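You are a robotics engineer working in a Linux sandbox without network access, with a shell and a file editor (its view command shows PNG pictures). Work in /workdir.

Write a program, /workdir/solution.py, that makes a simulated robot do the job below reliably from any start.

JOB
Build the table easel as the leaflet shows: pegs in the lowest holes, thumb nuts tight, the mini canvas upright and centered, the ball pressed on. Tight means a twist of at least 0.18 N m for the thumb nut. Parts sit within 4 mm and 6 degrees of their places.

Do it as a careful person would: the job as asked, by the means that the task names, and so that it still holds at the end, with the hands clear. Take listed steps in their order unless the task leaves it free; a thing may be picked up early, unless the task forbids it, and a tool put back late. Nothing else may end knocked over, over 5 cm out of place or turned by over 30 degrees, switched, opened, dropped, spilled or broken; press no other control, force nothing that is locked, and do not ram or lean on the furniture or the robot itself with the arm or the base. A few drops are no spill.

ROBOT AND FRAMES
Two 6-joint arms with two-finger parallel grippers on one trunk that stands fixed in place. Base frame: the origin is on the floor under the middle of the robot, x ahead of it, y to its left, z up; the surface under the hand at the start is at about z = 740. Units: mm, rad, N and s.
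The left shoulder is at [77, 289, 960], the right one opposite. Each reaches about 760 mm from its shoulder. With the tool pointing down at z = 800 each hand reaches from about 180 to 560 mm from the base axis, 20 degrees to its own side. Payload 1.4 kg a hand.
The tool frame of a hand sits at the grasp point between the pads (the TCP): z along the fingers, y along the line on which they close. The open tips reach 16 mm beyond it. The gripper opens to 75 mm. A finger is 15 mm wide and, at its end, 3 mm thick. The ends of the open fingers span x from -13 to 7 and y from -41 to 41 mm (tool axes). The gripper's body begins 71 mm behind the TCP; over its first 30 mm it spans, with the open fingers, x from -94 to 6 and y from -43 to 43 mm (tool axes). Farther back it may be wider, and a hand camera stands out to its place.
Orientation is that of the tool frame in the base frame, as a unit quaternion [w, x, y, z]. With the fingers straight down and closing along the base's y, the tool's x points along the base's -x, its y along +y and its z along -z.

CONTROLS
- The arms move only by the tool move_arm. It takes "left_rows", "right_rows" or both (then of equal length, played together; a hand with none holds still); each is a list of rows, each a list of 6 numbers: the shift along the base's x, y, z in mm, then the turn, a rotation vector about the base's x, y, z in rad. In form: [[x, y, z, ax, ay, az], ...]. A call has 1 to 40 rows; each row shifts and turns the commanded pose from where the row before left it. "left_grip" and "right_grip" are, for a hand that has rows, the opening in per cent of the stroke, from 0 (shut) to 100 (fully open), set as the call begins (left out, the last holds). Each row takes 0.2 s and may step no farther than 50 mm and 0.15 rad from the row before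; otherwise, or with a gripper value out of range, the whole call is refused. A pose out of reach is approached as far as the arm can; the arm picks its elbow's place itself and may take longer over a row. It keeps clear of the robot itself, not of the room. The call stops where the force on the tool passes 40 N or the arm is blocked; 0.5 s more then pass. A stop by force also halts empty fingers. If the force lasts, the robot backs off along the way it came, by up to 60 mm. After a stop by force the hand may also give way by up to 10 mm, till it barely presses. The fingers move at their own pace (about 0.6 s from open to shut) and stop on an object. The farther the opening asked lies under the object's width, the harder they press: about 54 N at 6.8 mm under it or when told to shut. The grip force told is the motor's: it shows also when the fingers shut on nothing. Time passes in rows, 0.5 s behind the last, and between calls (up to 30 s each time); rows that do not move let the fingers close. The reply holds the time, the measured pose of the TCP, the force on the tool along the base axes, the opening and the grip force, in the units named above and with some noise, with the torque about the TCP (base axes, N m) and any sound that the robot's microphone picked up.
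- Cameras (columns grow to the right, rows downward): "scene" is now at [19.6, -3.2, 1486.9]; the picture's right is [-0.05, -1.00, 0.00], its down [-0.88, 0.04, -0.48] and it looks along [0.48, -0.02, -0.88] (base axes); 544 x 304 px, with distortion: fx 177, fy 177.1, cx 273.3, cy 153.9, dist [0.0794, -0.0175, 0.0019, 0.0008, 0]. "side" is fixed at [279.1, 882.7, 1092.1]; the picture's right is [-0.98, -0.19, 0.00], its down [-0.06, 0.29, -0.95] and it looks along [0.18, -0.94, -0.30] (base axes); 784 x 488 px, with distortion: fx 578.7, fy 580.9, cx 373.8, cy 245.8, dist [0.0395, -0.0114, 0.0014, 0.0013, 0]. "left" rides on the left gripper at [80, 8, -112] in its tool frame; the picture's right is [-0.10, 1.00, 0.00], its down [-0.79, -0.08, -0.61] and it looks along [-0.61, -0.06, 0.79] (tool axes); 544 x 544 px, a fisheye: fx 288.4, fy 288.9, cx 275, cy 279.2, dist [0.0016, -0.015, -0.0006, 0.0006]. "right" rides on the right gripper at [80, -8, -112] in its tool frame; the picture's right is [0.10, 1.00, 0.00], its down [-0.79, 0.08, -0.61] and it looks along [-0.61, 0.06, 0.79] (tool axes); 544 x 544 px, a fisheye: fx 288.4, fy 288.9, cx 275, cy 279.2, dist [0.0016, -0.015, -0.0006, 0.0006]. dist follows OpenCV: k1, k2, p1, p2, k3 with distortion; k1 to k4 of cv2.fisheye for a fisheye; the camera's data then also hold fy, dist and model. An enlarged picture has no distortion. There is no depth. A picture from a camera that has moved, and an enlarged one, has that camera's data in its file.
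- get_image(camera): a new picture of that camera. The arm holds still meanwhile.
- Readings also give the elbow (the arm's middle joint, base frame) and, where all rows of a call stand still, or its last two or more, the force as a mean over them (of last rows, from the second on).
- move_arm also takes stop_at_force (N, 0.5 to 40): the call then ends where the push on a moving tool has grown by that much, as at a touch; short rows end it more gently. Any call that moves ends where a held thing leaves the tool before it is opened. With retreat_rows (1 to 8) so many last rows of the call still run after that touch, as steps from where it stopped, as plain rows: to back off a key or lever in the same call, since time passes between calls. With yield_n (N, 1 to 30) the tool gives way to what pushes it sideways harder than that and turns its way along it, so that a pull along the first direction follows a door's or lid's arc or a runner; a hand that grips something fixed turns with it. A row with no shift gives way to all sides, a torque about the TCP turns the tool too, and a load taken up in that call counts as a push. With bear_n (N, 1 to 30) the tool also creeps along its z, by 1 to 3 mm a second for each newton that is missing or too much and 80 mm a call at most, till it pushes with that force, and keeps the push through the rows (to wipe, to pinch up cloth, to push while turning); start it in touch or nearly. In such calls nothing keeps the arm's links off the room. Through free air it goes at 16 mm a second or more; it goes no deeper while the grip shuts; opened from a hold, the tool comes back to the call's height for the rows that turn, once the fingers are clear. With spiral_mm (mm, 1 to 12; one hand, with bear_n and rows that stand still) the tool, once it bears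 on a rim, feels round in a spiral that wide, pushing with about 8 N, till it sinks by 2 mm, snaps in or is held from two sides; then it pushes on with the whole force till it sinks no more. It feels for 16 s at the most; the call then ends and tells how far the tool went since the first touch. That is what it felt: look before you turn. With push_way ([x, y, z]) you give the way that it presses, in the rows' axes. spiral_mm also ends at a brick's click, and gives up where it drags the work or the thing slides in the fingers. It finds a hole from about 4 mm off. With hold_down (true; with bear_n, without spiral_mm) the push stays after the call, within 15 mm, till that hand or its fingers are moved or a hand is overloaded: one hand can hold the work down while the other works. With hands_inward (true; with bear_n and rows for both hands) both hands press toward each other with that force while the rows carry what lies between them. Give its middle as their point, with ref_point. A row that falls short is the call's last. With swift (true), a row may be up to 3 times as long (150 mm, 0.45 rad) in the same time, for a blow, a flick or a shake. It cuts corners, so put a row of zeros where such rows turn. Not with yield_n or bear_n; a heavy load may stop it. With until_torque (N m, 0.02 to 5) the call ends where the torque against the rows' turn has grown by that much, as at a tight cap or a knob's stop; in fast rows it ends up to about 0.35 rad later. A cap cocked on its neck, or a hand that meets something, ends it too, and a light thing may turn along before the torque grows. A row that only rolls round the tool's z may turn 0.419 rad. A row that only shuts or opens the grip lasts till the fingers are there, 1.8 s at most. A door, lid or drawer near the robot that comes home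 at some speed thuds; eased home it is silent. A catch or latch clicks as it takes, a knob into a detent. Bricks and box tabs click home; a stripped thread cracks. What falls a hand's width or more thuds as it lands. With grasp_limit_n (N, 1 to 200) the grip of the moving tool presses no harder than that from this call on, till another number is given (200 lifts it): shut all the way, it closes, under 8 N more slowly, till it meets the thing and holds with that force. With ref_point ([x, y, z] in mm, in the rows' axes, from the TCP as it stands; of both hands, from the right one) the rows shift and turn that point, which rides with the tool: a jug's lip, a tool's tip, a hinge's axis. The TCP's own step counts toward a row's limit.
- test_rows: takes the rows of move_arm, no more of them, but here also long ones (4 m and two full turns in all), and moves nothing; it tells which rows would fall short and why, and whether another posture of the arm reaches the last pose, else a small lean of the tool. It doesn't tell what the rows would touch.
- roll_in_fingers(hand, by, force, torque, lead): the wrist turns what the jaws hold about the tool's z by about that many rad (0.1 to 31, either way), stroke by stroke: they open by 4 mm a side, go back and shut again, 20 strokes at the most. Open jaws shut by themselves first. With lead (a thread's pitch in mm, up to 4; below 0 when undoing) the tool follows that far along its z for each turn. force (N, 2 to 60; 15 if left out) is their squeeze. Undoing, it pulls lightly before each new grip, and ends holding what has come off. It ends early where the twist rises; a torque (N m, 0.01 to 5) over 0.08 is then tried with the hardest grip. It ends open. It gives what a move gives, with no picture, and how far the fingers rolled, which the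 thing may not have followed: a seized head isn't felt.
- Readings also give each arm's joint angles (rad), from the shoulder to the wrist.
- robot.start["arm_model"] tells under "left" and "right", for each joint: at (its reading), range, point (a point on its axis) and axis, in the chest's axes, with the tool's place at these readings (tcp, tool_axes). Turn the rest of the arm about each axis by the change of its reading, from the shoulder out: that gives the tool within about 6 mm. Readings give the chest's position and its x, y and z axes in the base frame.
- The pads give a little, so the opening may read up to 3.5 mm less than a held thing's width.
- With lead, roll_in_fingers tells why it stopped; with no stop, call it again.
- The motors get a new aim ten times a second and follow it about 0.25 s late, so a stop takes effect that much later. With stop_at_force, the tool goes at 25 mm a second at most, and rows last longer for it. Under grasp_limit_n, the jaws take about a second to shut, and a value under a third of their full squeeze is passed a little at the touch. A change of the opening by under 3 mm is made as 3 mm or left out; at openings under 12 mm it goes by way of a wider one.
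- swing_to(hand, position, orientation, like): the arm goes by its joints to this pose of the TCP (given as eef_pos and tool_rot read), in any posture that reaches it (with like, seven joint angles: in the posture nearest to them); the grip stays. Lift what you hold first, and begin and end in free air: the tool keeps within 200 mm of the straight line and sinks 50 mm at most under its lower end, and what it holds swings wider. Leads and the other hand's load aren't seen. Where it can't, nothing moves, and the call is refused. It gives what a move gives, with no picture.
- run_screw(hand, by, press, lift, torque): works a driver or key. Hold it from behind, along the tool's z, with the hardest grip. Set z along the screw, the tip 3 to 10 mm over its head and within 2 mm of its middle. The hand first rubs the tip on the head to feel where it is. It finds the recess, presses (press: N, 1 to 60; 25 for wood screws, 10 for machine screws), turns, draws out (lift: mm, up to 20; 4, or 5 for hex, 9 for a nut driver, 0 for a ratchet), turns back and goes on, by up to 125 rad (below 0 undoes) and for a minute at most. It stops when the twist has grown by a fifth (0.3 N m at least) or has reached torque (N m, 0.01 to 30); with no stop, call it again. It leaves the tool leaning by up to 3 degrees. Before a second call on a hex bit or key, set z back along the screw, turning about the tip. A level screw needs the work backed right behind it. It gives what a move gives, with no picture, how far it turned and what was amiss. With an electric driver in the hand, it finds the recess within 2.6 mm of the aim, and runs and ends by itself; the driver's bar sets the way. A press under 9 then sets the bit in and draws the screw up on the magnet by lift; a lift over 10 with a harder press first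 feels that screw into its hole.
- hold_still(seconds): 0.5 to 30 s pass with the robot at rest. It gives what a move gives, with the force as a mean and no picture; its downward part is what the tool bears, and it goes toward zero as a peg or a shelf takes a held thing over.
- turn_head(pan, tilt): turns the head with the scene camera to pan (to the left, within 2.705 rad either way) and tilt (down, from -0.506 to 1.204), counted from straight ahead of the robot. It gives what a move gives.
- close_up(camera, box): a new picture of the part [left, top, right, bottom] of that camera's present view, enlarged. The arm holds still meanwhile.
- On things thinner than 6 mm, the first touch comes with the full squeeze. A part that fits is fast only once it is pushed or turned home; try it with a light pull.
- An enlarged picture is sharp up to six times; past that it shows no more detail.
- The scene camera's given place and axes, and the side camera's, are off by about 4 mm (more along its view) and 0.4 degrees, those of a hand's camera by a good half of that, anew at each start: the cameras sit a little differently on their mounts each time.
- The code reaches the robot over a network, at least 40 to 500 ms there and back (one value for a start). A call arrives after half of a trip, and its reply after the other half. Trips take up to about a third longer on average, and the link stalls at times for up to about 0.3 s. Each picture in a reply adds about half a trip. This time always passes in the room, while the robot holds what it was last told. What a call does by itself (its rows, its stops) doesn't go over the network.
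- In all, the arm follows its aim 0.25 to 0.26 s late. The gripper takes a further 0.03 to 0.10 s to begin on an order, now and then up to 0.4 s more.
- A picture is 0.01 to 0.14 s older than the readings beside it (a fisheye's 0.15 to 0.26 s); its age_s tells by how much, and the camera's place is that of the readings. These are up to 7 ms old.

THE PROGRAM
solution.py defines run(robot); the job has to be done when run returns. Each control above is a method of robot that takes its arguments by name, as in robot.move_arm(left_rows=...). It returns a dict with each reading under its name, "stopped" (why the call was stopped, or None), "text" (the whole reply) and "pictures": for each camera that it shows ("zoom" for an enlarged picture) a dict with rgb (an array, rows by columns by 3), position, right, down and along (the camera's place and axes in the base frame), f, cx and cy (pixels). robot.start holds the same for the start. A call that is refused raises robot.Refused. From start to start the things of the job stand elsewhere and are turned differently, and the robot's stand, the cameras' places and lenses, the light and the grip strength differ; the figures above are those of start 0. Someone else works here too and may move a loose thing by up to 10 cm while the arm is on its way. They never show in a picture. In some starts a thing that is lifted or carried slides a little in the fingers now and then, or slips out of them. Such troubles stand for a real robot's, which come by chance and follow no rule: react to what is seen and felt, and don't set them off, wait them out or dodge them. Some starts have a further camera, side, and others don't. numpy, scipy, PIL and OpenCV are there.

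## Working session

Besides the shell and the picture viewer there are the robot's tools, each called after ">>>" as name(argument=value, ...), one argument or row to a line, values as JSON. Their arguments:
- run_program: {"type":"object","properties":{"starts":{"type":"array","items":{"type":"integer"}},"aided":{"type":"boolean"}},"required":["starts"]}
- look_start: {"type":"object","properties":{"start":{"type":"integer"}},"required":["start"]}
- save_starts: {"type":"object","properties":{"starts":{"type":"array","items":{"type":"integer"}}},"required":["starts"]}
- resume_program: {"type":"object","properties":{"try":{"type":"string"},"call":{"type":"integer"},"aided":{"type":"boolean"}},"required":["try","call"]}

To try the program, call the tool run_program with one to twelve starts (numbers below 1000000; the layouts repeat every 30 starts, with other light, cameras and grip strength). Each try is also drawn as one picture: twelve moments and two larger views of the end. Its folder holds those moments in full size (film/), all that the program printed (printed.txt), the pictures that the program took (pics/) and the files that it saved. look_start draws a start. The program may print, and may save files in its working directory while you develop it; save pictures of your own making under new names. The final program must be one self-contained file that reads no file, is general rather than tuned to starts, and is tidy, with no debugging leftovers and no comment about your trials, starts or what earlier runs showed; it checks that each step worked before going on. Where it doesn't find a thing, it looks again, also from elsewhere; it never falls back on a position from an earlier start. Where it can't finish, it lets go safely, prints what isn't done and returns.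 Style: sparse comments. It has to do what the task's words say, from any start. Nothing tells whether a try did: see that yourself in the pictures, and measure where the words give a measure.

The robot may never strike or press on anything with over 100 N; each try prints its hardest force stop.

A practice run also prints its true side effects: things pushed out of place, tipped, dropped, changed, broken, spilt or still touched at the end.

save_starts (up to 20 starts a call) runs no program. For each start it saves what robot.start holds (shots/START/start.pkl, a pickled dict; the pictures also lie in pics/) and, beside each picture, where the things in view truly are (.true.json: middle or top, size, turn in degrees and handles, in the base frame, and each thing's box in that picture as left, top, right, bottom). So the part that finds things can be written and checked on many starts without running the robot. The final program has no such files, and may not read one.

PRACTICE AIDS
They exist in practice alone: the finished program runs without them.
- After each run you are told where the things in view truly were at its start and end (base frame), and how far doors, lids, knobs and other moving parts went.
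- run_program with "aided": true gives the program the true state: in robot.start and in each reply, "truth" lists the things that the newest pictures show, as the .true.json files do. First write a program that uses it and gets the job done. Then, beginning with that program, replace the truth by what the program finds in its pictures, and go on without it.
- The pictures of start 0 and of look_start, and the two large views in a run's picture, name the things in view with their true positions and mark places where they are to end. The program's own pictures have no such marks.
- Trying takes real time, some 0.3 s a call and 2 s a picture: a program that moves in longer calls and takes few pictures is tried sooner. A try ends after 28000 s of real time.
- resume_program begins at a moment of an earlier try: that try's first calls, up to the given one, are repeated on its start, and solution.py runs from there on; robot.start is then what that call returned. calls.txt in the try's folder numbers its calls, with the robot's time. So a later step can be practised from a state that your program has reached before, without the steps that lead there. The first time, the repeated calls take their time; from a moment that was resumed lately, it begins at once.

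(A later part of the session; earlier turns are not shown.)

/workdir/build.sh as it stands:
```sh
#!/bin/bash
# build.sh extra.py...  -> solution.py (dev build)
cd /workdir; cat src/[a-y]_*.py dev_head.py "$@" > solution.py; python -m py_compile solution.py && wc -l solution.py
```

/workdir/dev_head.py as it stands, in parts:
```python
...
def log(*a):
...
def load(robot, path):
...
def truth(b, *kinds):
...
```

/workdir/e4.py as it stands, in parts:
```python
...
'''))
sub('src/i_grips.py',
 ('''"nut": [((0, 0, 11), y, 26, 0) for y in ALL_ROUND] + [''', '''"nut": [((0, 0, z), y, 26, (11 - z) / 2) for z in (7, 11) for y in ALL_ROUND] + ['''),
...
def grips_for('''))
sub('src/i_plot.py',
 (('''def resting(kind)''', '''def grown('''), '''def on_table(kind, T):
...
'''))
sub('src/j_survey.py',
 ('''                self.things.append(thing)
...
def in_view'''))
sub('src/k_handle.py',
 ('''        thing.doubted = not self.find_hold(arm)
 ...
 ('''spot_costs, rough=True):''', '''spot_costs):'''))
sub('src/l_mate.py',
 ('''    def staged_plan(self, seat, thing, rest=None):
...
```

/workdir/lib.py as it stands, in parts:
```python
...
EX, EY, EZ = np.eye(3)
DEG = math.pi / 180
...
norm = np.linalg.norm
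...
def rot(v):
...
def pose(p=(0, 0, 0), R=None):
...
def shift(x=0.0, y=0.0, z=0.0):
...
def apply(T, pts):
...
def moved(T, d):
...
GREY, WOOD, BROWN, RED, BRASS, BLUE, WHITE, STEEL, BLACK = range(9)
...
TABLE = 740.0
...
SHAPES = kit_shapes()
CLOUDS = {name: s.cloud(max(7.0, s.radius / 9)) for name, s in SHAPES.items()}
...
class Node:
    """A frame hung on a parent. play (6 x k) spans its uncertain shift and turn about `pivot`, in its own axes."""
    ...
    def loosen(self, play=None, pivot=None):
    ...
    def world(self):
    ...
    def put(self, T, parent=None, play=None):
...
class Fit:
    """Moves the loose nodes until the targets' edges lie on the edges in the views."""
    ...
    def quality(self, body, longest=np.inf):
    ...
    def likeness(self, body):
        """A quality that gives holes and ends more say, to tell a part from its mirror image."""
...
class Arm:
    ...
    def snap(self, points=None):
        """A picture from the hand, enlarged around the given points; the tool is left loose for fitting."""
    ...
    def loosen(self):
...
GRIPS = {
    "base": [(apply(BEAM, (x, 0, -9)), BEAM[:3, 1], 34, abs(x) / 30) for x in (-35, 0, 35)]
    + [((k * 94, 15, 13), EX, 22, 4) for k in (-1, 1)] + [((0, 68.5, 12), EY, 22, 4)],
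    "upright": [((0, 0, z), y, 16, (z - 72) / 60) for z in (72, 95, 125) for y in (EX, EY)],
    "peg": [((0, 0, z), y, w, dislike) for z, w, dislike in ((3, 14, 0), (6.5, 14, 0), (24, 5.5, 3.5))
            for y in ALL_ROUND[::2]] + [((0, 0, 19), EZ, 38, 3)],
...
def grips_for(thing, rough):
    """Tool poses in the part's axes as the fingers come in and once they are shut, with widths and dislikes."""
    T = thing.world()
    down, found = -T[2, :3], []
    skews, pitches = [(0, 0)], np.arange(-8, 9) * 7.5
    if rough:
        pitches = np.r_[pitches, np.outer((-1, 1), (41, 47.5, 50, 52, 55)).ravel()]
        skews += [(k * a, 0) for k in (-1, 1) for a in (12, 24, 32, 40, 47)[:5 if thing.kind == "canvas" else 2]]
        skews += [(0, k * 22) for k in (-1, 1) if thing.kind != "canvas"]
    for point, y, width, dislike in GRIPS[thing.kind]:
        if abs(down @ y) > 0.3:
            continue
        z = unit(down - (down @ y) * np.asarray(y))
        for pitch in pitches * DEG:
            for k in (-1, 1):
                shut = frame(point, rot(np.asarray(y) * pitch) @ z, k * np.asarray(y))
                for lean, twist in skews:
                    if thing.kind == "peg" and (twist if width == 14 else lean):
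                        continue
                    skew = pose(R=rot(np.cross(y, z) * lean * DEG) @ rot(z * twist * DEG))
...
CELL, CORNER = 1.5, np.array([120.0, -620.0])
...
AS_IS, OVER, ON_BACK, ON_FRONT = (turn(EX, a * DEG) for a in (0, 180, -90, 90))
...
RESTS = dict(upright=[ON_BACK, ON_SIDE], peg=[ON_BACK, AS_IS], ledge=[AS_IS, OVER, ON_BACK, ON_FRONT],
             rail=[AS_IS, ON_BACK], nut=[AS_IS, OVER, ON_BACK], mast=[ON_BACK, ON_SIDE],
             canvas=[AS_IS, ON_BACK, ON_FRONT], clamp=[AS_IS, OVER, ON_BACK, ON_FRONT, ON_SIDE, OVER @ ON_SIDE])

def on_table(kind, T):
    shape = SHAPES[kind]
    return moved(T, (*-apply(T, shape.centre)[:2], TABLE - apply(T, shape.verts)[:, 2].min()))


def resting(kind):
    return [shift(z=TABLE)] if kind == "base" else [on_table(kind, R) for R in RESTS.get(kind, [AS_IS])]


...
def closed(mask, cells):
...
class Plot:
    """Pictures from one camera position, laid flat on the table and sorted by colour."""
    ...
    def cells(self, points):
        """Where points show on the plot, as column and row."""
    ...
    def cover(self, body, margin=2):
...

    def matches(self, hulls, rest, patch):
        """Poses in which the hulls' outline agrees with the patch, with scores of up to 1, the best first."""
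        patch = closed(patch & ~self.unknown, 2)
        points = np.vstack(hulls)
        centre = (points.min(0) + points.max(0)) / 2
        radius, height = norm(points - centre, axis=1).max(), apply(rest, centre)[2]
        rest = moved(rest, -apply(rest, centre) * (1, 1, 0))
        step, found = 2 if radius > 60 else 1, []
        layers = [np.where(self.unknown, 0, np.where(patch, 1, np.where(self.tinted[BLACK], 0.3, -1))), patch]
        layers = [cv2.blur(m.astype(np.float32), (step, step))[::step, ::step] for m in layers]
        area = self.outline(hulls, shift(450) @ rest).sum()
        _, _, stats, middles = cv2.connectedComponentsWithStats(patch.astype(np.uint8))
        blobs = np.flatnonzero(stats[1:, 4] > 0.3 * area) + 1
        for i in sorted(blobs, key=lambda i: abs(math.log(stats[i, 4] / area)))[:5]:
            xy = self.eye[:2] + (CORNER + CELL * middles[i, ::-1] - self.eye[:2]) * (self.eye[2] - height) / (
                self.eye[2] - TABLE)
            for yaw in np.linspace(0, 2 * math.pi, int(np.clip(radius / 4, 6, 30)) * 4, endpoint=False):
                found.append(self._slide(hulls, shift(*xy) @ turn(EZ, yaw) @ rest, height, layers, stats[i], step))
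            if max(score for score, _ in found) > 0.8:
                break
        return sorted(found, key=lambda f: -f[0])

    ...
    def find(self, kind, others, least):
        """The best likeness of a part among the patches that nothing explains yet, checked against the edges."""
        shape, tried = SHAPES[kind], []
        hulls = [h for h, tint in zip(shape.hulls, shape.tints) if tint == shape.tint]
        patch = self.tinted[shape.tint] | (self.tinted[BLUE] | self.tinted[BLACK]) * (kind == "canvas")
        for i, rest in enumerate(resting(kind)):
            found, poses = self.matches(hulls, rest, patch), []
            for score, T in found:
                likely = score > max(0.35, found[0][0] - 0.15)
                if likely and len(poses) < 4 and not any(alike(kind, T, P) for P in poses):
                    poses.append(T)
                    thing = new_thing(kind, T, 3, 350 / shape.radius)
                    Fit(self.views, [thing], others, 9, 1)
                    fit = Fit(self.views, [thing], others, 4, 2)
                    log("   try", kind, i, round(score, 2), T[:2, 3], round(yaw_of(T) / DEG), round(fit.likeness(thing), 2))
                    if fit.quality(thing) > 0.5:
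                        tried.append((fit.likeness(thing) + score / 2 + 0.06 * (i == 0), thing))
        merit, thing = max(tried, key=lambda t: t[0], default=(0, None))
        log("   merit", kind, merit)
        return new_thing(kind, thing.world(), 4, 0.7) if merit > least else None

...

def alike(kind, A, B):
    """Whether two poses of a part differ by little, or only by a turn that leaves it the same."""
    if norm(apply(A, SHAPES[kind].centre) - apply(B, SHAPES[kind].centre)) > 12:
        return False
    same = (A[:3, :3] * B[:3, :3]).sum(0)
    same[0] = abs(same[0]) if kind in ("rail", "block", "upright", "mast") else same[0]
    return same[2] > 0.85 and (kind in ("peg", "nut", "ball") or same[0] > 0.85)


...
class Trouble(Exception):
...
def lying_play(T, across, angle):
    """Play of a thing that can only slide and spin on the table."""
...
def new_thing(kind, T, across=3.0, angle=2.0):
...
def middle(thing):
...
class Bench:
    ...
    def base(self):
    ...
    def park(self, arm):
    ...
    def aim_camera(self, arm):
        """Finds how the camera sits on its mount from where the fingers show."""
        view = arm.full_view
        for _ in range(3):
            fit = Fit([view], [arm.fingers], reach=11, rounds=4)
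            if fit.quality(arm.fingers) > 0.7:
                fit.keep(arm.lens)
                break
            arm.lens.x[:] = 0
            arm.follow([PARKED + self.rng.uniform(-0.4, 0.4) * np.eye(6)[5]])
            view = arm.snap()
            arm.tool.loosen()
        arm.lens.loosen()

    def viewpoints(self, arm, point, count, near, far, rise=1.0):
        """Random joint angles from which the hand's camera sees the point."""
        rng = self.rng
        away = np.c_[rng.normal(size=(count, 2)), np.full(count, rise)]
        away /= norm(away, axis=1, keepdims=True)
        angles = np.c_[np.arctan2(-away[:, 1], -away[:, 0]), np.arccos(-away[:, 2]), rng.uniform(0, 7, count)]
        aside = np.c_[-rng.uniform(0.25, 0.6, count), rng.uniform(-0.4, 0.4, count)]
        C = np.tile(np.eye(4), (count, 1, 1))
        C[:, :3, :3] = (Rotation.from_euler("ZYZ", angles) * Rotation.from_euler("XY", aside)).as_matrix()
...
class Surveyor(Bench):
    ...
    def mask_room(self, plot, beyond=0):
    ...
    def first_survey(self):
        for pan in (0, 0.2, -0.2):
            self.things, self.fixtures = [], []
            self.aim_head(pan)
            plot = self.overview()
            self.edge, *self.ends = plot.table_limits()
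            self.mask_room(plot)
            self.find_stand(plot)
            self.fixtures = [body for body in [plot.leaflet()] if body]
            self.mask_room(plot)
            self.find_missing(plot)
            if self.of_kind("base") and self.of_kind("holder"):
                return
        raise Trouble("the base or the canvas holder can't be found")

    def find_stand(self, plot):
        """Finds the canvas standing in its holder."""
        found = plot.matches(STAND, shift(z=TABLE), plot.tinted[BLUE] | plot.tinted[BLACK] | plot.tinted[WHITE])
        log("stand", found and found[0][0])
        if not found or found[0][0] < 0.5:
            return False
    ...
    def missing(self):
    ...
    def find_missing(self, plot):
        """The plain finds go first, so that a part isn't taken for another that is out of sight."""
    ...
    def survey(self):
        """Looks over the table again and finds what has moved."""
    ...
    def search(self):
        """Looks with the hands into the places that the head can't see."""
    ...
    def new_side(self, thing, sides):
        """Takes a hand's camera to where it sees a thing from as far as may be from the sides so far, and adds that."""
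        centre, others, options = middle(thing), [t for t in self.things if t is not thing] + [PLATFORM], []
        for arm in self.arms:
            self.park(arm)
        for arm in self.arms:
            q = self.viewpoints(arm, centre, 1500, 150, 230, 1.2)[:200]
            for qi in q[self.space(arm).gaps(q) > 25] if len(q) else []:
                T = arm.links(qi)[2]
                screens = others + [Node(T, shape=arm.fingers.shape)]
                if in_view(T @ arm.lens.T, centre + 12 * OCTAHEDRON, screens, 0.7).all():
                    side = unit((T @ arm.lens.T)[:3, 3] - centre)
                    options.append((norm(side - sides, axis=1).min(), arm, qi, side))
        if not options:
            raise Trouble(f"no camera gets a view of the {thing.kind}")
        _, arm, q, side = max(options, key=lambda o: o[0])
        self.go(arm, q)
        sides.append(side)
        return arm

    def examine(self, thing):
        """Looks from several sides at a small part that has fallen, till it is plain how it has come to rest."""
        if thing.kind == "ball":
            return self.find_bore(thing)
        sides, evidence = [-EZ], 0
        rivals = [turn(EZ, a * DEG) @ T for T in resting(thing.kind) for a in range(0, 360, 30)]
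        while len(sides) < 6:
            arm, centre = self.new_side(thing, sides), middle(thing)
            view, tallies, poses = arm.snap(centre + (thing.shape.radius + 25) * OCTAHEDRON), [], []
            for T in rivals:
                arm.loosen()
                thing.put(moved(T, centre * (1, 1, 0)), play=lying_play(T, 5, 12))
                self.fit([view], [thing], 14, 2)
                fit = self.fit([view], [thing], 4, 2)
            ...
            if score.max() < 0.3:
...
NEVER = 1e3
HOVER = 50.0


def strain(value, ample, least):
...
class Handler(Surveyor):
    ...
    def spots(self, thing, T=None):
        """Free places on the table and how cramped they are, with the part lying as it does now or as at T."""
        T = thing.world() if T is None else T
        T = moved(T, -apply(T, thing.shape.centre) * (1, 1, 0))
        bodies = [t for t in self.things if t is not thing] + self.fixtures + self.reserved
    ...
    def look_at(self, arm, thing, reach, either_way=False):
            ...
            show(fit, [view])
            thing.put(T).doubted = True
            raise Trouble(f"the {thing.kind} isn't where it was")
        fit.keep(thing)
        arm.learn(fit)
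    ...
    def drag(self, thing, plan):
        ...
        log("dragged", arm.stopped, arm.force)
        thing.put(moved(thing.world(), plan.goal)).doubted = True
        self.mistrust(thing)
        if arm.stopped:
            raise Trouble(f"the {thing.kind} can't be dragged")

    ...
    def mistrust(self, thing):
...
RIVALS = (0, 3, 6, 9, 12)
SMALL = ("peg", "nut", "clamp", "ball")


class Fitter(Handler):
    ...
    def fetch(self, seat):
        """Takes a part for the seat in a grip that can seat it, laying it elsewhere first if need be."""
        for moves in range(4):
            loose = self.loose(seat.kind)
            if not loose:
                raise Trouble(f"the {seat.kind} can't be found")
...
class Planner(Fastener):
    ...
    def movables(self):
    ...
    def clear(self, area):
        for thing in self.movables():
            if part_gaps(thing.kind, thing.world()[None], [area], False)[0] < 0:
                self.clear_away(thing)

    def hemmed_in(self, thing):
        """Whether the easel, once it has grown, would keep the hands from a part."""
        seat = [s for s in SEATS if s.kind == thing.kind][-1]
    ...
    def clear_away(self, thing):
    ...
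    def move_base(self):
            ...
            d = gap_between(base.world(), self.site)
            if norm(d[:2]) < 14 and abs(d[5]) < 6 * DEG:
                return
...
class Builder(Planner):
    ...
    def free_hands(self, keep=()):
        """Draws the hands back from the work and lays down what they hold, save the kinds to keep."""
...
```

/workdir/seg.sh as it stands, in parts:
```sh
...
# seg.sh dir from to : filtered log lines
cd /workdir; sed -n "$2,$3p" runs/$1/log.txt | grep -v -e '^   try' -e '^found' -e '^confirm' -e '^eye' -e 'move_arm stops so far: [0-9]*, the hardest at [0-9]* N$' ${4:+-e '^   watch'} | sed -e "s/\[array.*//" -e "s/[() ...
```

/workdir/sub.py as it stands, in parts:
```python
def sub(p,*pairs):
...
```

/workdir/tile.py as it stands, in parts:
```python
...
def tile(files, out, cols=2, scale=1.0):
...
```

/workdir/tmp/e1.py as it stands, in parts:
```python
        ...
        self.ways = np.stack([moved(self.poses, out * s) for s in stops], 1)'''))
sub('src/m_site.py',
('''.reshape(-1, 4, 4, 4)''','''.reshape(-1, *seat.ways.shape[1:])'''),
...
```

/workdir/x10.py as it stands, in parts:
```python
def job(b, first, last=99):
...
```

```bash
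cd /workdir; python - <<'E'
from sub import sub
sub('src/i_plot.py',
('''def on_table(kind, T):
    shape = SHAPES[kind]
    return moved(T, (*-apply(T, shape.centre)[:2], TABLE - apply(T, shape.verts)[:, 2].min()))


def resting(kind):
    return [shift(z=TABLE)] if kind == "base" else [on_table(kind, R) for R in RESTS.get(kind, [AS_IS])]
''','''FLAT_SIDED = ("base", "upright", "ledge", "rail", "mast", "clamp")
BASE_FEET = 3.8


def on_table(kind, T):
    lowest = apply(T, SHAPES[kind].verts)[:, 2].min() - BASE_FEET * (kind == "base")
    return moved(T, (*-apply(T, SHAPES[kind].centre)[:2], TABLE - lowest))


def resting(kind):
    return [on_table(kind, R) for R in RESTS.get(kind, [AS_IS])]


def laid_flat(kind, T):
    """The nearest pose in which a part lies on the table."""
    if kind not in FLAT_SIDED:
        return T
    shape = SHAPES[kind]
    ups = T[:3, :3].T[shape.high - shape.low < 60]
    up = max([*ups, *-ups], key=lambda u: u[2])
    level = pose(R=rot(np.cross(up, EZ) / np.sinc(math.acos(min(1, up[2])) / math.pi)))
    return moved(on_table(kind, level @ T), apply(T, shape.centre) * (1, 1, 0))


def unevenness(kind, T):
    return norm(apply(T - laid_flat(kind, T), SHAPES[kind].verts), axis=1).max()


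def main_hulls(kind):
    shape = SHAPES[kind]
    return [hull for hull, tint in zip(shape.hulls, shape.tints) if tint == shape.tint]
'''),
('''    def matches(self, hulls, rest, patch):
''','''    def votes(self, patch):
        """What each cell says for or against a part of the patch's colour being there."""
        return np.where(self.unknown, 0, np.where(patch, 1, np.where(self.tinted[BLACK], 0.3, -1))).astype(np.float32)

    def matches(self, hulls, rest, patch):
'''),
('''        layers = [np.where(self.unknown, 0, np.where(patch, 1, np.where(self.tinted[BLACK], 0.3, -1))), patch]
        layers = [cv2.blur(m.astype(np.float32), (step, step))[::step, ::step] for m in layers]
''','''        layers = [cv2.blur(m, (step, step))[::step, ::step] for m in (self.votes(patch), np.float32(patch))]
'''),
('''        hulls = [h for h, tint in zip(shape.hulls, shape.tints) if tint == shape.tint]
''',''),
('found, poses = self.matches(hulls, rest, patch), []','found, poses = self.matches(main_hulls(kind), rest, patch), []'),
('''def alike(kind, A, B):
''','''def fillings(plots, kind, around, rng):
    """Poses near a point, at any slant, in which a part best fills the patches of its colour in all the plots."""
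    def scores(turns, places, blur):
        points = cloud @ turns.as_matrix().transpose(0, 2, 1)
        places[:, 2] = np.maximum(places[:, 2], TABLE - points[..., 2].min(1))
        points += places[:, None]
        votes = [ndimage.map_coordinates(cv2.GaussianBlur(layer, (0, 0), blur / CELL), plot.cells(points).T[::-1],
                                         order=0) for plot, layer in zip(plots, layers)]
        return np.mean(votes, (0, 1)) - (points[..., 2].min(1) - TABLE) / 400

    corners = np.vstack(main_hulls(kind))
    centre, half = (corners.max(0) + corners.min(0)) / 2, np.ptp(corners, axis=0) / 2
    cloud = rng.permutation([p for p in CLOUDS[kind] - centre if (np.abs(p) < half + 0.1).all()])[:120]
    levers = np.sqrt(half @ half - half ** 2)
    layers = [plot.votes(closed(plot.tinted[SHAPES[kind].tint] & ~plot.unknown, 2)) for plot in plots]
    turns, places = Rotation.random(12000, rng), around * (1, 1, 0) + rng.normal(size=(12000, 3)) * 30
    for spread in np.geomspace(10, 0.6, 18):
        best = np.repeat(np.argsort(-scores(turns, places, 0.7 * spread + 0.5))[:100], 20)
        noise = rng.normal(size=(2, len(best), 3)) * spread * rng.uniform(0, 1, (len(best), 1))
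        turns, places = turns[best] * Rotation.from_rotvec(noise[0] / levers), places[best] + noise[1]
    turns, places = turns[0] * Rotation.create_group("O"), np.tile(places[0], (24, 1))
    likely = np.argsort(-scores(turns, places.copy(), 2))[:24 if kind == "clamp" else 8]
    return [pose(places[i], turns[i].as_matrix()) @ shift(*-centre) for i in likely], levers


def alike(kind, A, B):
'''))
sub('src/j_survey.py',
('''        self.find_missing(plot)
        self.search()

''','''        self.find_missing(plot)
        self.search()
        for kind in set(self.missing()) & set(FLAT_SIDED):
            for _, T in plot.matches(main_hulls(kind), resting(kind)[0], plot.tinted[SHAPES[kind].tint])[:1]:
                self.things.append(new_thing(kind, T))
                self.things[-1].fallen = self.things[-1].doubted = True
        for thing in [t for t in self.things if t.fallen and t.parent is None and t.kind in FLAT_SIDED]:
            self.find_lean(thing)

'''),
('''            view = arm.snap()
            arm.tool.loosen()
            plot = Plot([view])
            self.mask_room(plot, 40)
            for thing in self.things:
                plot.cover(thing, 4)
            self.find_missing(plot)
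            need[seen] *= 0.05
            self.park(arm)

    def new_side(self, thing, sides):
''','''            self.find_missing(self.hand_plot(arm, self.things))
            need[seen] *= 0.05
            self.park(arm)

    def hand_plot(self, arm, known):
        view = arm.snap()
        arm.tool.loosen()
        view.node = Node(arm.lens.world())
        plot = Plot([view])
        self.mask_room(plot, 40)
        for thing in known:
            plot.cover(thing, 4)
        return plot

    def new_side(self, thing, sides, farther=0):
'''),
('self.viewpoints(arm, centre, 1500, 150, 230, 1.2)[:200]','self.viewpoints(arm, centre, 1500, 150 + farther, 230 + farther, 1.2)[:200]'),
('''    def examine(self, thing):
''','''    def find_lean(self, thing):
        """Looks from three sides at a part that has fallen, as it may have come to rest on something."""
        kind, others, sides, found = thing.kind, [t for t in self.things if t is not thing], [-EZ], []
        thing.fallen = kind == "clamp"
        plots = [self.hand_plot(self.new_side(thing, sides, 40 + thing.shape.radius), others) for _ in range(3)]
        poses, levers = fillings(plots, kind, middle(thing), self.rng)
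        views, before = [plot.views[0] for plot in plots], thing.world()
        for T in (before, *poses):
            thing.put(T, play=np.r_[4, 4, 4, 250 / levers])
            for view in views:
                view.node.loosen((1, 1, 1, 0.2, 0.2, 0.2))
            for reach in (10, 4):
                fit = Fit(views, [thing], others, reach, 2)
            log("lean", kind, round(fit.quality(thing), 2), round(fit.likeness(thing), 2), middle(thing), thing.world()[2, :3], round(unevenness(kind, thing.world()), 1))
            if fit.quality(thing) > 0.55:
                found.append((fit.likeness(thing), thing.world()))
        T = max(found, key=lambda f: f[0], default=(0, before))[1]
        thing.put(T if unevenness(kind, T) > 4 else laid_flat(kind, T), play=lying_play(T, 3, 2))
        log("LEANS", kind, middle(thing), thing.world()[2, :3], unevenness(kind, thing.world()), len(found))
        if thing.doubted and not found:
            self.things.remove(thing)
        thing.doubted = False

    def examine(self, thing):
'''))
sub('src/k_handle.py',
('''        T = thing.world() if T is None else T
''','''        T = laid_flat(thing.kind, thing.world() if T is None else T)
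'''),
('''            thing.put(T).doubted = True
            raise Trouble(f"the {thing.kind} isn't where it was")
''','''            thing.put(T).doubted, thing.fallen = True, thing.kind in self.dropped
            raise Trouble(f"the {thing.kind} isn't where it was")
'''),
('''        thing.put(moved(thing.world(), plan.goal)).doubted = True
        self.mistrust(thing)
''','''        thing.put(moved(thing.world(), plan.goal)).doubted = True
        if thing.kind in SMALL:
            self.mistrust(thing)
'''),
('''HOVER = 50.0
''','''HOVER = 50.0
SMALL = ("peg", "nut", "clamp", "ball")
'''))
sub('src/l_mate.py',('''SMALL = ("peg", "nut", "clamp", "ball")
''',''),
('''        for moves in range(4):
            loose = self.loose(seat.kind)
''','''        for thing in self.movables():
            if thing.kind != seat.kind and unevenness(thing.kind, thing.world()) > 4:
                self.clear_away(thing)
        for moves in range(4):
            loose = self.loose(seat.kind)
'''))
sub('src/i_grips.py',
('''    for point, y, width, dislike in GRIPS[thing.kind]:
        if abs(down @ y) > 0.3:
''','''    steepest = np.clip(min(abs(down @ y) for _, y, _, _ in GRIPS[thing.kind]) + 0.05, 0.3, 0.76)
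    for point, y, width, dislike in GRIPS[thing.kind]:
        if abs(down @ y) > steepest:
'''))
sub('src/m_site.py',('if norm(d[:2]) < 14 and abs(d[5]) < 6 * DEG:','if norm(d[:2]) < 14 and abs(d[5]) < 6 * DEG and unevenness("base", base.world()) < 4:'))
E
grep -n "resting(\|on_table(" src/*.py | cut -c1-140; python -c "import scipy; print(scipy.__version__)"; cat src/[a-y]_*.py > lib.py; python final.py tmp/f.py
```

```text
src/i_plot.py:23:def on_table(kind, T):
src/i_plot.py:28:def resting(kind):
src/i_plot.py:29:    return [on_table(kind, R) for R in RESTS.get(kind, [AS_IS])]
src/i_plot.py:40:    return moved(on_table(kind, level @ T), apply(T, shape.centre) * (1, 1, 0))
src/i_plot.py:171:        for i, rest in enumerate(resting(kind)):
src/j_survey.py:146:            for _, T in plot.matches(main_hulls(kind), resting(kind)[0], plot.tinted[SHAPES[kind].tint])[:1]:
src/j_survey.py:244:        rivals = [turn(EZ, a * DEG) @ T for T in resting(thing.kind) for a in range(0, 360, 30)]
src/j_survey.py:292:            T = on_table("ball", R)
src/l_mate.py:334:                rest, landing = (on_table(thing.kind, T @ turn(axis, k * a * DEG)) for a in (90, 77.5))
src/l_mate.py:379:    return abs(thing.world()[2, 2] - resting(thing.kind)[0][2, 2]) > 0.2
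src/n_build.py:147:        rest = min(resting(thing.kind), key=lambda T: -T[2, :3] @ thing.taken_from[2, :3])
1.16.1
undefined set()
unused globals [] ['numpy']
unused attrs set()
3016 lines
```

```bash
cd /workdir; cat > x21.py <<'E'
def run(robot):
    b, more = load(robot, '067_start162/state_t338.pkl')
    b.free_hands(); b.survey()
    log('TRUTH', truth(b, 'rail'))
    job(b, 5, 5)
E
./build.sh x10.py x21.py
```

```text
3155 solution.py
```

>>> resume_program(
  try="067_start162",
  call=338,
  aided=true,
)

```text
start 162: the program ran to its end; ended at 842 s after 134 calls; force stops 0; side effects: none; picture: runs/068_start162/film.png
truly, at the start (base frame, mm): easel base middle [377.0, 220.0, 764.0], turned 46.0 degrees; easel upright middle [402.0, 545.0, 748.0], turned 0.0 degrees; ledge peg middle [547.0, -42.0, 747.0], turned -144.0 degrees; easel upright middle [335.0, 497.0, 748.0], turned -10.0 degrees; ledge peg middle [556.0, 23.0, 747.0], turned 123.0 degrees; canvas ledge middle [332.0, 21.0, 750.0], turned -8.0 degrees; cross rail middle [363.0, -65.0, 748.0], turned 3.0 degrees; easel mast middle [244.0, 558.0, 746.0], turned 5.0 degrees; mini canvas middle [591.0, 535.0, 821.0], turned -82.0 degrees; canvas clamp middle [427.0, -247.0, 753.0], turned -10.0 degrees; thumb nut middle [404.0, -172.0, 747.0], turned 134.0 degrees; thumb nut middle [276.0, -236.0, 747.0], turned 165.0 degrees; mast ball middle [564.0, 209.0, 751.0], turned 98.0 degrees; peg holder middle [260.0, -150.0, 755.0], turned -90.0 degrees
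truly, at the end (base frame, mm): easel base middle [354.0, 21.0, 764.0], turned 166.0 degrees; easel upright middle [420.0, 15.0, 848.0], turned -14.0 degrees; ledge peg middle [422.0, 27.0, 803.0], turned 167.0 degrees; easel upright middle [294.0, 48.0, 848.0], turned -14.0 degrees; ledge peg middle [297.0, 59.0, 803.0], turned 167.0 degrees; canvas ledge middle [362.0, 50.0, 821.0], turned 166.0 degrees; cross rail middle [353.0, 19.0, 916.0], turned 166.0 degrees; easel mast middle [244.0, 558.0, 746.0], turned 5.0 degrees; mini canvas middle [591.0, 535.0, 821.0], turned -82.0 degrees; canvas clamp middle [427.0, -247.0, 753.0], turned -10.0 degrees; thumb nut middle [404.0, -172.0, 747.0], turned 134.0 degrees; thumb nut middle [276.0, -236.0, 747.0], turned 165.0 degrees; mast ball middle [564.0, 209.0, 751.0], turned 98.0 degrees; wine charm box middle [280.0, -590.0, 753.0], turned -82.0 degrees; brush box middle [390.0, -630.0, 751.0], turned -92.0 degrees; varnish jar middle [280.0, -690.0, 760.0], turned -90.0 degrees
```

```bash
cd /workdir; grep -v -e shown -e confirm runs/068_start162/log.txt | sed 's/\[array.*//' | cut -c1-170 | head -60; cat runs/068_start162/printed.txt | tail
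```

```text
stand 0.9463700326632918
   try rail 0 0.45 [ 475.31 -203.18] 64 0.53
   try rail 1 0.53 [ 478.54 -207.81] 64 1.23
   try rail 1 0.53 [ 464.12 -200.87] -116 1.36
   merit rail 1.6219777165742406
found rail [ 472.5  -201.88  754.5 ]
lean rail 0.46 0.64 [ 472.13 -203.38  763.17] [ 0.08 -0.99  0.08] 16.5
lean rail 0.96 1.39 [ 461.44 -196.69  774.91] [-0.24 -0.97 -0.11] 42.0
lean rail 0.96 1.36 [ 461.34 -196.59  774.89] [-0.24  0.97  0.11] 42.0
lean rail 0.95 1.36 [ 461.36 -196.61  774.94] [ 0.24 -0.97  0.11] 42.0
lean rail 0.96 1.4 [ 461.42 -196.68  774.91] [ 0.24  0.97 -0.11] 42.0
lean rail 0.48 0.57 [ 463.78 -198.03  779.55] [-0.24  0.    0.97] 52.3
lean rail 0.6 0.84 [ 464.42 -201.5   775.09] [ 0.24 -0.08 -0.97] 48.9
lean rail 0.62 0.87 [ 464.45 -201.46  775.09] [-0.24  0.08 -0.97] 48.9
lean rail 0.48 0.53 [ 465.59 -199.6   773.95] [0.24 0.08 0.97] 47.9
LEANS rail [ 461.42 -196.68  774.91] [ 0.24  0.97 -0.11] 42.04894948729883 6
TRUTH [('rail', [459.0, -197.0, 775.0], 55.0, 96)]
DIRECT rail left 1000.0 [[0.4, 0.0, -0.92, -47.67], [-0.92, 0.0, -0.4, 3.21], [0.0, 1.0, 0.0, 8.0]]
STAGED False ('right', np.float64(1.03), array([282.57, 274.44, 754.5 ]))
look rail 0.92 [1.41] [-0.41  0.28  1.57  0.02  0.1  -0.01] [-0.08 -0.09 -0.18  0.04  0.17 -0.05]
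look rail 0.98 [1.47] [-0.01 -0.01 -0.07 -0.03 -0.11  0.01] [ 0.08  0.03  0.1   0.12  0.03 -0.07]
at grip [-1.51  0.5   0.88 -0.32  0.29  0.34] None [-1.98 -0.56  0.98]
shut 15.2 16 [-0.6  -0.02  0.44]
hold rail 0.91 [-0.82 -1.46  0.07  0.08 -0.38 -0.08] 15.2
hold rail 0.82 [-0.66  0.04  0.21 -0.01 -0.41 -0.43] 15.2
put None [2.27 3.16 2.5 ] [-0.36  1.16  1.48  0.52  0.17  0.2 ]
DIRECT rail left 0.26 [[-0.97, 0.0, 0.26, -2.07], [-0.26, -0.0, -0.97, 7.73], [0.0, -1.0, 0.0, 8.0]]
look rail 0.99 [1.48] [ 0.46  0.   -1.47  0.    0.28  0.  ] [ 0.2  -0.06  0.51  0.02  0.14 -0.01]
look rail 0.99 [1.49] [-0.12 -0.   -0.12 -0.   -0.17 -0.  ] [-0.01 -0.05  0.02  0.    0.06 -0.  ]
at grip [-0.56 -0.23 -0.95 -0.05  0.14  0.13] None [-1.02  0.52  0.97]
shut 15.4 16 [-1.42  0.21  0.74]
hold rail 0.97 [-0.24  0.88 -0.16 -0.02  0.1   0.05] 15.4
line up [0.]
hold rail 0.88 [-0.51 -4.4  -0.11 -0.33 -0.22  1.19] 15.4
eye 722 60 2.64 233 [ 0.61  0.66 -0.45] [ 0.52 -0.85 -0.14]
   watch rail 0.87 0.83 [('rail', 0.94), ('base', 0.91), ('upright', 0.85), ('upright', 0.83), ('peg', 0.42), ('peg', 0.61), ('ledge', 0.96)] 
 sight [ 1.34  1.46 43.83 -0.07  0.94  0.45] at 27.599999999999994 [-1.55  0.3   0.3 ]
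SAVED 5h393 call 393
SIZE UP [ 16.85 -20.49]
   watch rail 0.26 0.85 [('rail', 0.83), ('base', 0.96), ('upright', 0.86), ('upright', 0.85), ('peg', 0.49), ('peg', 0.6), ('ledge', 0.92)] 
   watch rail 0.28 0.86 [('rail', 0.83), ('base', 0.95), ('upright', 0.86), ('upright', 0.85), ('peg', 0.55), ('peg', 0.56), ('ledge', 0.91)] 
 sight [ -0.74 -54.26  42.    -0.55  -0.13   0.16] at 27.599999999999994 [-0.37 -0.8  -2.  ]
   watch rail 0.82 0.89 [('rail', 0.93), ('base', 0.89), ('upright', 0.92), ('upright', 0.81), ('peg', 0.65), ('peg', 0.75), ('ledge', 0.95)] 
 sight [ 0.19 -1.23 31.5   0.26  0.06  0.35] at 27.599999999999994 [ 1.5 -0.7 -2.5]
   watch rail 0.82 0.89 [('rail', 0.92), ('base', 0.88), ('upright', 0.92), ('upright', 0.83), ('peg', 0.66), ('peg', 0.77), ('ledge', 0.95)] 
 sight [-0.12 -1.19 31.16  0.19 -0.04  0.38] at 27.599999999999994 [-1.8  0.2 -0.2]
   watch rail 0.81 0.9 [('rail', 0.92), ('base', 0.88), ('upright', 0.92), ('upright', 0.82), ('peg', 0.69), ('peg', 0.74), ('ledge', 0.95)] 
 sight [-0.11 -0.18 29.88  0.01 -0.03  0.18] at 27.599999999999994 [-0.5  1.5  0.4]
   watch rail 0.81 0.84 [('rail', 0.9), ('base', 0.85), ('upright', 0.93), ('upright', 0.85), ('peg', 0.65), ('peg', 0.73), ('ledge', 0.89)] 
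 sight [ 0.02  0.9  23.28 -0.1  -0.21 -0.05] at 27.599999999999994 [-1.8  0.2  1. ]
   watch rail 0.87 0.83 [('rail', 0.91), ('base', 0.95), ('upright', 0.87), ('upright', 0.84), ('peg', 0.52), ('peg', 0.57), ('ledge', 0.91)] 
 sight [-0.64  0.28 32.38 -0.5  -0.15 -0.04] at 27.599999999999994 [ 0.6 -1.4 -0.1]
   watch rail 0.88 0.86 [('rail', 0.92), ('base', 0.97), ('upright', 0.87), ('upright', 0.84), ('peg', 0.52), ('peg', 0.57), ('ledge', 0.94)] 
 sight [ 0.01  0.33 30.91  0.13  0.51  0.4 ] at 27.599999999999994 [-0.1  0.7  0.4]
   watch rail 0.8 0.9 [('rail', 0.9), ('base', 0.96), ('upright', 0.89), ('upright', 0.87), ('peg', 0.53), ('peg', 0.58), ('ledge', 0.94)] 
 sight [-0.26 -0.39 23.14 -0.23 -0.15 -0.18] at 27.599999999999994 [-1.3  0.2  1. ]
   watch rail 0.8 0.77 [('rail', 0.91), ('base', 0.89), ('upright', 0.91), ('upright', 0.88), ('peg', 0.7), ('peg', 0.76), ('ledge', 0.9)] 
 sight [ 0.42 -0.25  0.73  0.89  0.66 -0.17] at 10 [-1.4  1.   2.6]
   rivals [ 0.84  3.    6.    9.   12.  ] [1.42 1.37 0.38 0.21 0.19]
   watch rail 0.85 0.73 [('rail', 0.92), ('base', 0.86), ('upright', 0.87), ('upright', 0.87), ('peg', 0.67), ('peg', 0.73), ('ledge', 0.94)] 
```

```bash
cd /workdir && ls && cat build.sh && cat summ.sh && wc -l src/*.py && df -h . | tail -1
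```

```text
__pycache__
armx.pkl
build.sh
calls.py
dev_head.py
dl.sh
drop.sh
e1.py
e2.py
e3.py
e4.py
err.pkl
exp1.py
exp2.py
exp3.py
exp4.py
exp5.py
fake.py
final.py
geo.json
geo.py
geo_new.json
head.txt
lastlog.sh
lib.py
meas.py
off.py
old
part.sh
pic.py
pics
prune.sh
runs
seg.sh
shots
solution.py
src
start0
study.py
study2.py
sub.py
summ.sh
t_ball.py
t_can2.py
t_canvas.py
t_col.py
t_col2.py
t_col3.py
t_det.py
t_drag.py
t_err0.py
t_err1.py
t_err2.py
t_err3.py
t_far.py
t_fing.py
t_fl.py
t_geo.py
t_grip.py
t_grip2.py
t_hold.py
t_kin.py
t_lag.py
t_mem.py
t_mos.py
t_pick.py
t_pitch.py
t_q.py
t_rail.py
t_reach.py
t_replay.py
t_rew.py
t_site.py
t_small.py
t_surv.py
t_tmp.py
t_tumble.py
t_view.py
tile.py
tmp
x1.py
x10.py
x11.py
x12.py
x13.py
x14.py
x15.py
x16.py
x17.py
x18.py
x19.py
x2.py
x20.py
x21.py
x3.py
x4.py
x5.py
x6.py
x7.py
x8.py
x9.py
xall.py
xprep.py
xr.py
#!/bin/bash
# build.sh extra.py...  -> solution.py (dev build)
cd /workdir; cat src/[a-y]_*.py dev_head.py "$@" > solution.py; python -m py_compile solution.py && wc -l solution.py
#!/bin/bash
# summ.sh NNN : one short block per start
cd /workdir; for d in runs/$1_*; do echo "== $d miss $(grep -c ^MISS $d/log.txt) stir $(grep -c ^STIR $d/log.txt) jam $(grep -c ^JAM $d/log.txt) staged $(grep -c ^put $d/log.txt) calls $(wc -l < $d/calls.txt) last $(grep ^CLOCK $d/log.txt | tail -1 | cut -d" " -f2-5)"; grep -n -e ^TROUBLE -e ^RESEAT -e ^DONE -e Error -e 'left the tool' -e 'thud' $d/log.txt | cut -c1-110 | head -${2:-8}; grep ^VERDICT $d/log.txt; done
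   103 src/a_geom.py
    61 src/b_kin.py
    70 src/c_cam.py
   116 src/d_shape.py
    83 src/e_parts.py
   243 src/f_fit.py
   194 src/g_arm.py
   139 src/h_plan.py
   118 src/i_grips.py
   223 src/i_plot.py
   131 src/j_bench.py
   301 src/j_survey.py
   375 src/k_handle.py
   389 src/l_mate.py
   112 src/l_nut.py
   156 src/m_site.py
   246 src/n_build.py
  3060 total
/dev/vda        252G   40G   42G  49% /
```

```bash
cd /workdir && ./build.sh x10.py xall.py && cp -r src old/src_069 && cat src/[a-y]_*.py > lib.py && python final.py tmp/f.py && cat x10.py xall.py dev_head.py
```

```text
3152 solution.py
undefined set()
unused globals [] ['numpy']
unused attrs set()
3016 lines
def job(b, first, last=99):
    t0 = time.time()
    try:
        for n, (name, step, attempts) in list(enumerate(b.building() + b.tidying() + b.checking(), -4))[first + 4:last + 5]:
            b.persist(step, attempts); save('p' if n == -2 else f'{n + 1}', b)
            log('CLOCK', n, name.split()[-1], round(time.time() - t0), round(time.process_time()), *[judge(b, k).lstrip('abcdefghijklmnopqrstuvwxyz') for k in range(min(n + 1, 12))])
        log('DONE', round(time.time() - t0), round(time.process_time()))
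    except Exception:
        log('FAILED', traceback.format_exc())
    b.stand_back()
    log('VERDICT', *[judge(b, n, n == 0) for n in range(12)])
def run(robot):
    job(Builder(Spy(robot)), -4)

import pickle, time, traceback
LOG = open("log.txt", "w")
np.set_printoptions(precision=2, suppress=True, linewidth=200)
def log(*a):
    print(*a, file=LOG, flush=True)
NAMES={'easel base':'base','easel upright':'upright','ledge peg':'peg','canvas ledge':'ledge','cross rail':'rail','thumb nut':'nut','easel mast':'mast','mini canvas':'canvas','canvas clamp':'clamp','mast ball':'ball','canvas holder':'holder','peg holder':'block'}
def truth_pose(t):
    T=pose(t['centre'],rot(EZ*t['yaw']*DEG)@rot(EX*t['tilt']*DEG))
    if t['name']=='mini canvas': return T@turn(EX,-math.pi/2)@shift(0,0,-75)
    if t['name']=='ledge peg': T=T@turn(EX,math.pi)
    return T@shift(0,0,-t['size'][2]/2)
def aided(robot, cls=None):
    b = (cls or Planner)(Spy(robot))
    b.things = [new_thing(NAMES[t['name']], truth_pose(t), 1, 1) for t in robot.start['truth'] if t['name'] in NAMES]
    b.of_kind('base')[0].loosen()
    x = b.of_kind('block')[0].T[0, 3] + 340
    b.edge = x - 340 - 95
    b.fixtures = [Node(np.eye(4), shape=Shape(WHITE).solid([(x + a, y, z) for y in (-400, 300) for a, z in ((0, 740), (150, 1010), (250, 740))]).done())]
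    for a in b.arms: b.aim_camera(a)
    for a in b.arms: a.follow([PARKED])
    return b

class Spy:
    def __init__(self, robot, calls=0):
        self.__dict__.update(r=robot, calls=calls, start=robot.start, Refused=robot.Refused, last=None, known={})
    def __getattr__(self, name):
        f = getattr(self.r, name)
        def call(**kw):
            self.calls += 1
            r = f(**kw); self.last = r
            if name in ('get_image', 'close_up'):
                for k in {t['name'] for t in r.get('truth', [])}: self.known[k] = [t for t in r['truth'] if t['name'] == k]
            extra = [l for l in r['text'].split('\n') if not l.startswith(('time', 'left_', 'right_', 'chest', 'head', 'left j', 'right j', 'picture', 'truth', 'stops so far')) and l.strip()]
            if extra and name not in ('get_image', 'close_up'): log('   #', self.calls, name, *extra)
            return r
        return call
class _P(pickle.Pickler):
    def persistent_id(self, o):
        if isinstance(o, Spy): return ('robot',)
        if isinstance(o, type) and globals().get(o.__name__) is o and o.__module__ == __name__: return ('class', o.__name__)
        if isinstance(o, Shape):
            for k, s in SHAPES.items():
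                if s is o: return ('shape', k)
        if isinstance(o, Seat): return ('seat', SEATS.index(o))
def save(tag, b, **more):
    with open(f'state_{tag}.pkl', 'wb') as f: _P(f).dump((b, b.robot.calls, more))
    log('SAVED', tag, 'call', b.robot.calls)
def load(robot, path):
    spy = Spy(robot)
    class U(pickle.Unpickler):
        def persistent_load(self, p):
            return spy if p[0] == 'robot' else globals()[p[1]] if p[0] == 'class' else SHAPES[p[1]] if p[0] == 'shape' else SEATS[p[1]]
    b, spy.calls, more = U(open('/workdir/runs/' + path, 'rb')).load()
    b.__dict__.setdefault("aligned", True)
    return b, more
def truth(b, *kinds):
    return [(NAMES[t['name']], t['centre'], t['yaw'], t['tilt']) for t in b.robot.get_image(camera='scene')['truth'] if NAMES.get(t['name']) in kinds]
SHOWN = [0]
def show(fit, views):
    ims = []
    for view in views:
        im = view.rgb.copy()
        for t in fit.traces:
            if t.view is not view: continue
            for p, h in zip(t.uv + t.offsets()[:, None] * t.across, t.hit):
                cv2.circle(im, tuple(int(round(c * 16)) for c in p), 12, (0, 255, 0) if h > .3 else (255, 0, 255), -1, cv2.LINE_AA, 4)
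        ims.append(cv2.resize(im, (544, 544)) if im.shape[:2] != (544, 544) else im)
    SHOWN[0] += 1
    cv2.imwrite(f'w{SHOWN[0]:03d}.jpg', np.hstack(ims)[..., ::-1]); log('     shown', SHOWN[0])
def judge(b, n, fresh=False):
    if fresh and 'truth' in b.robot.start: b.robot.get_image(camera='scene')
    T = b.robot.known
    if 'easel base' not in T: return ''
    seat = SEATS[n]; t = T['easel base'][0]
    beam = truth_pose(t) @ BEAM
    want = apply(seat.poses[0], SHAPES[seat.kind].centre)
    c = [apply(inv(beam), t['centre']) - want for name, ts in T.items() if NAMES.get(name) == seat.kind for t in ts]
    return f"{seat.kind}{np.round(min(c, key=norm), 0).astype(int).tolist()}".replace(' ', '') if c else seat.kind + '?'
```

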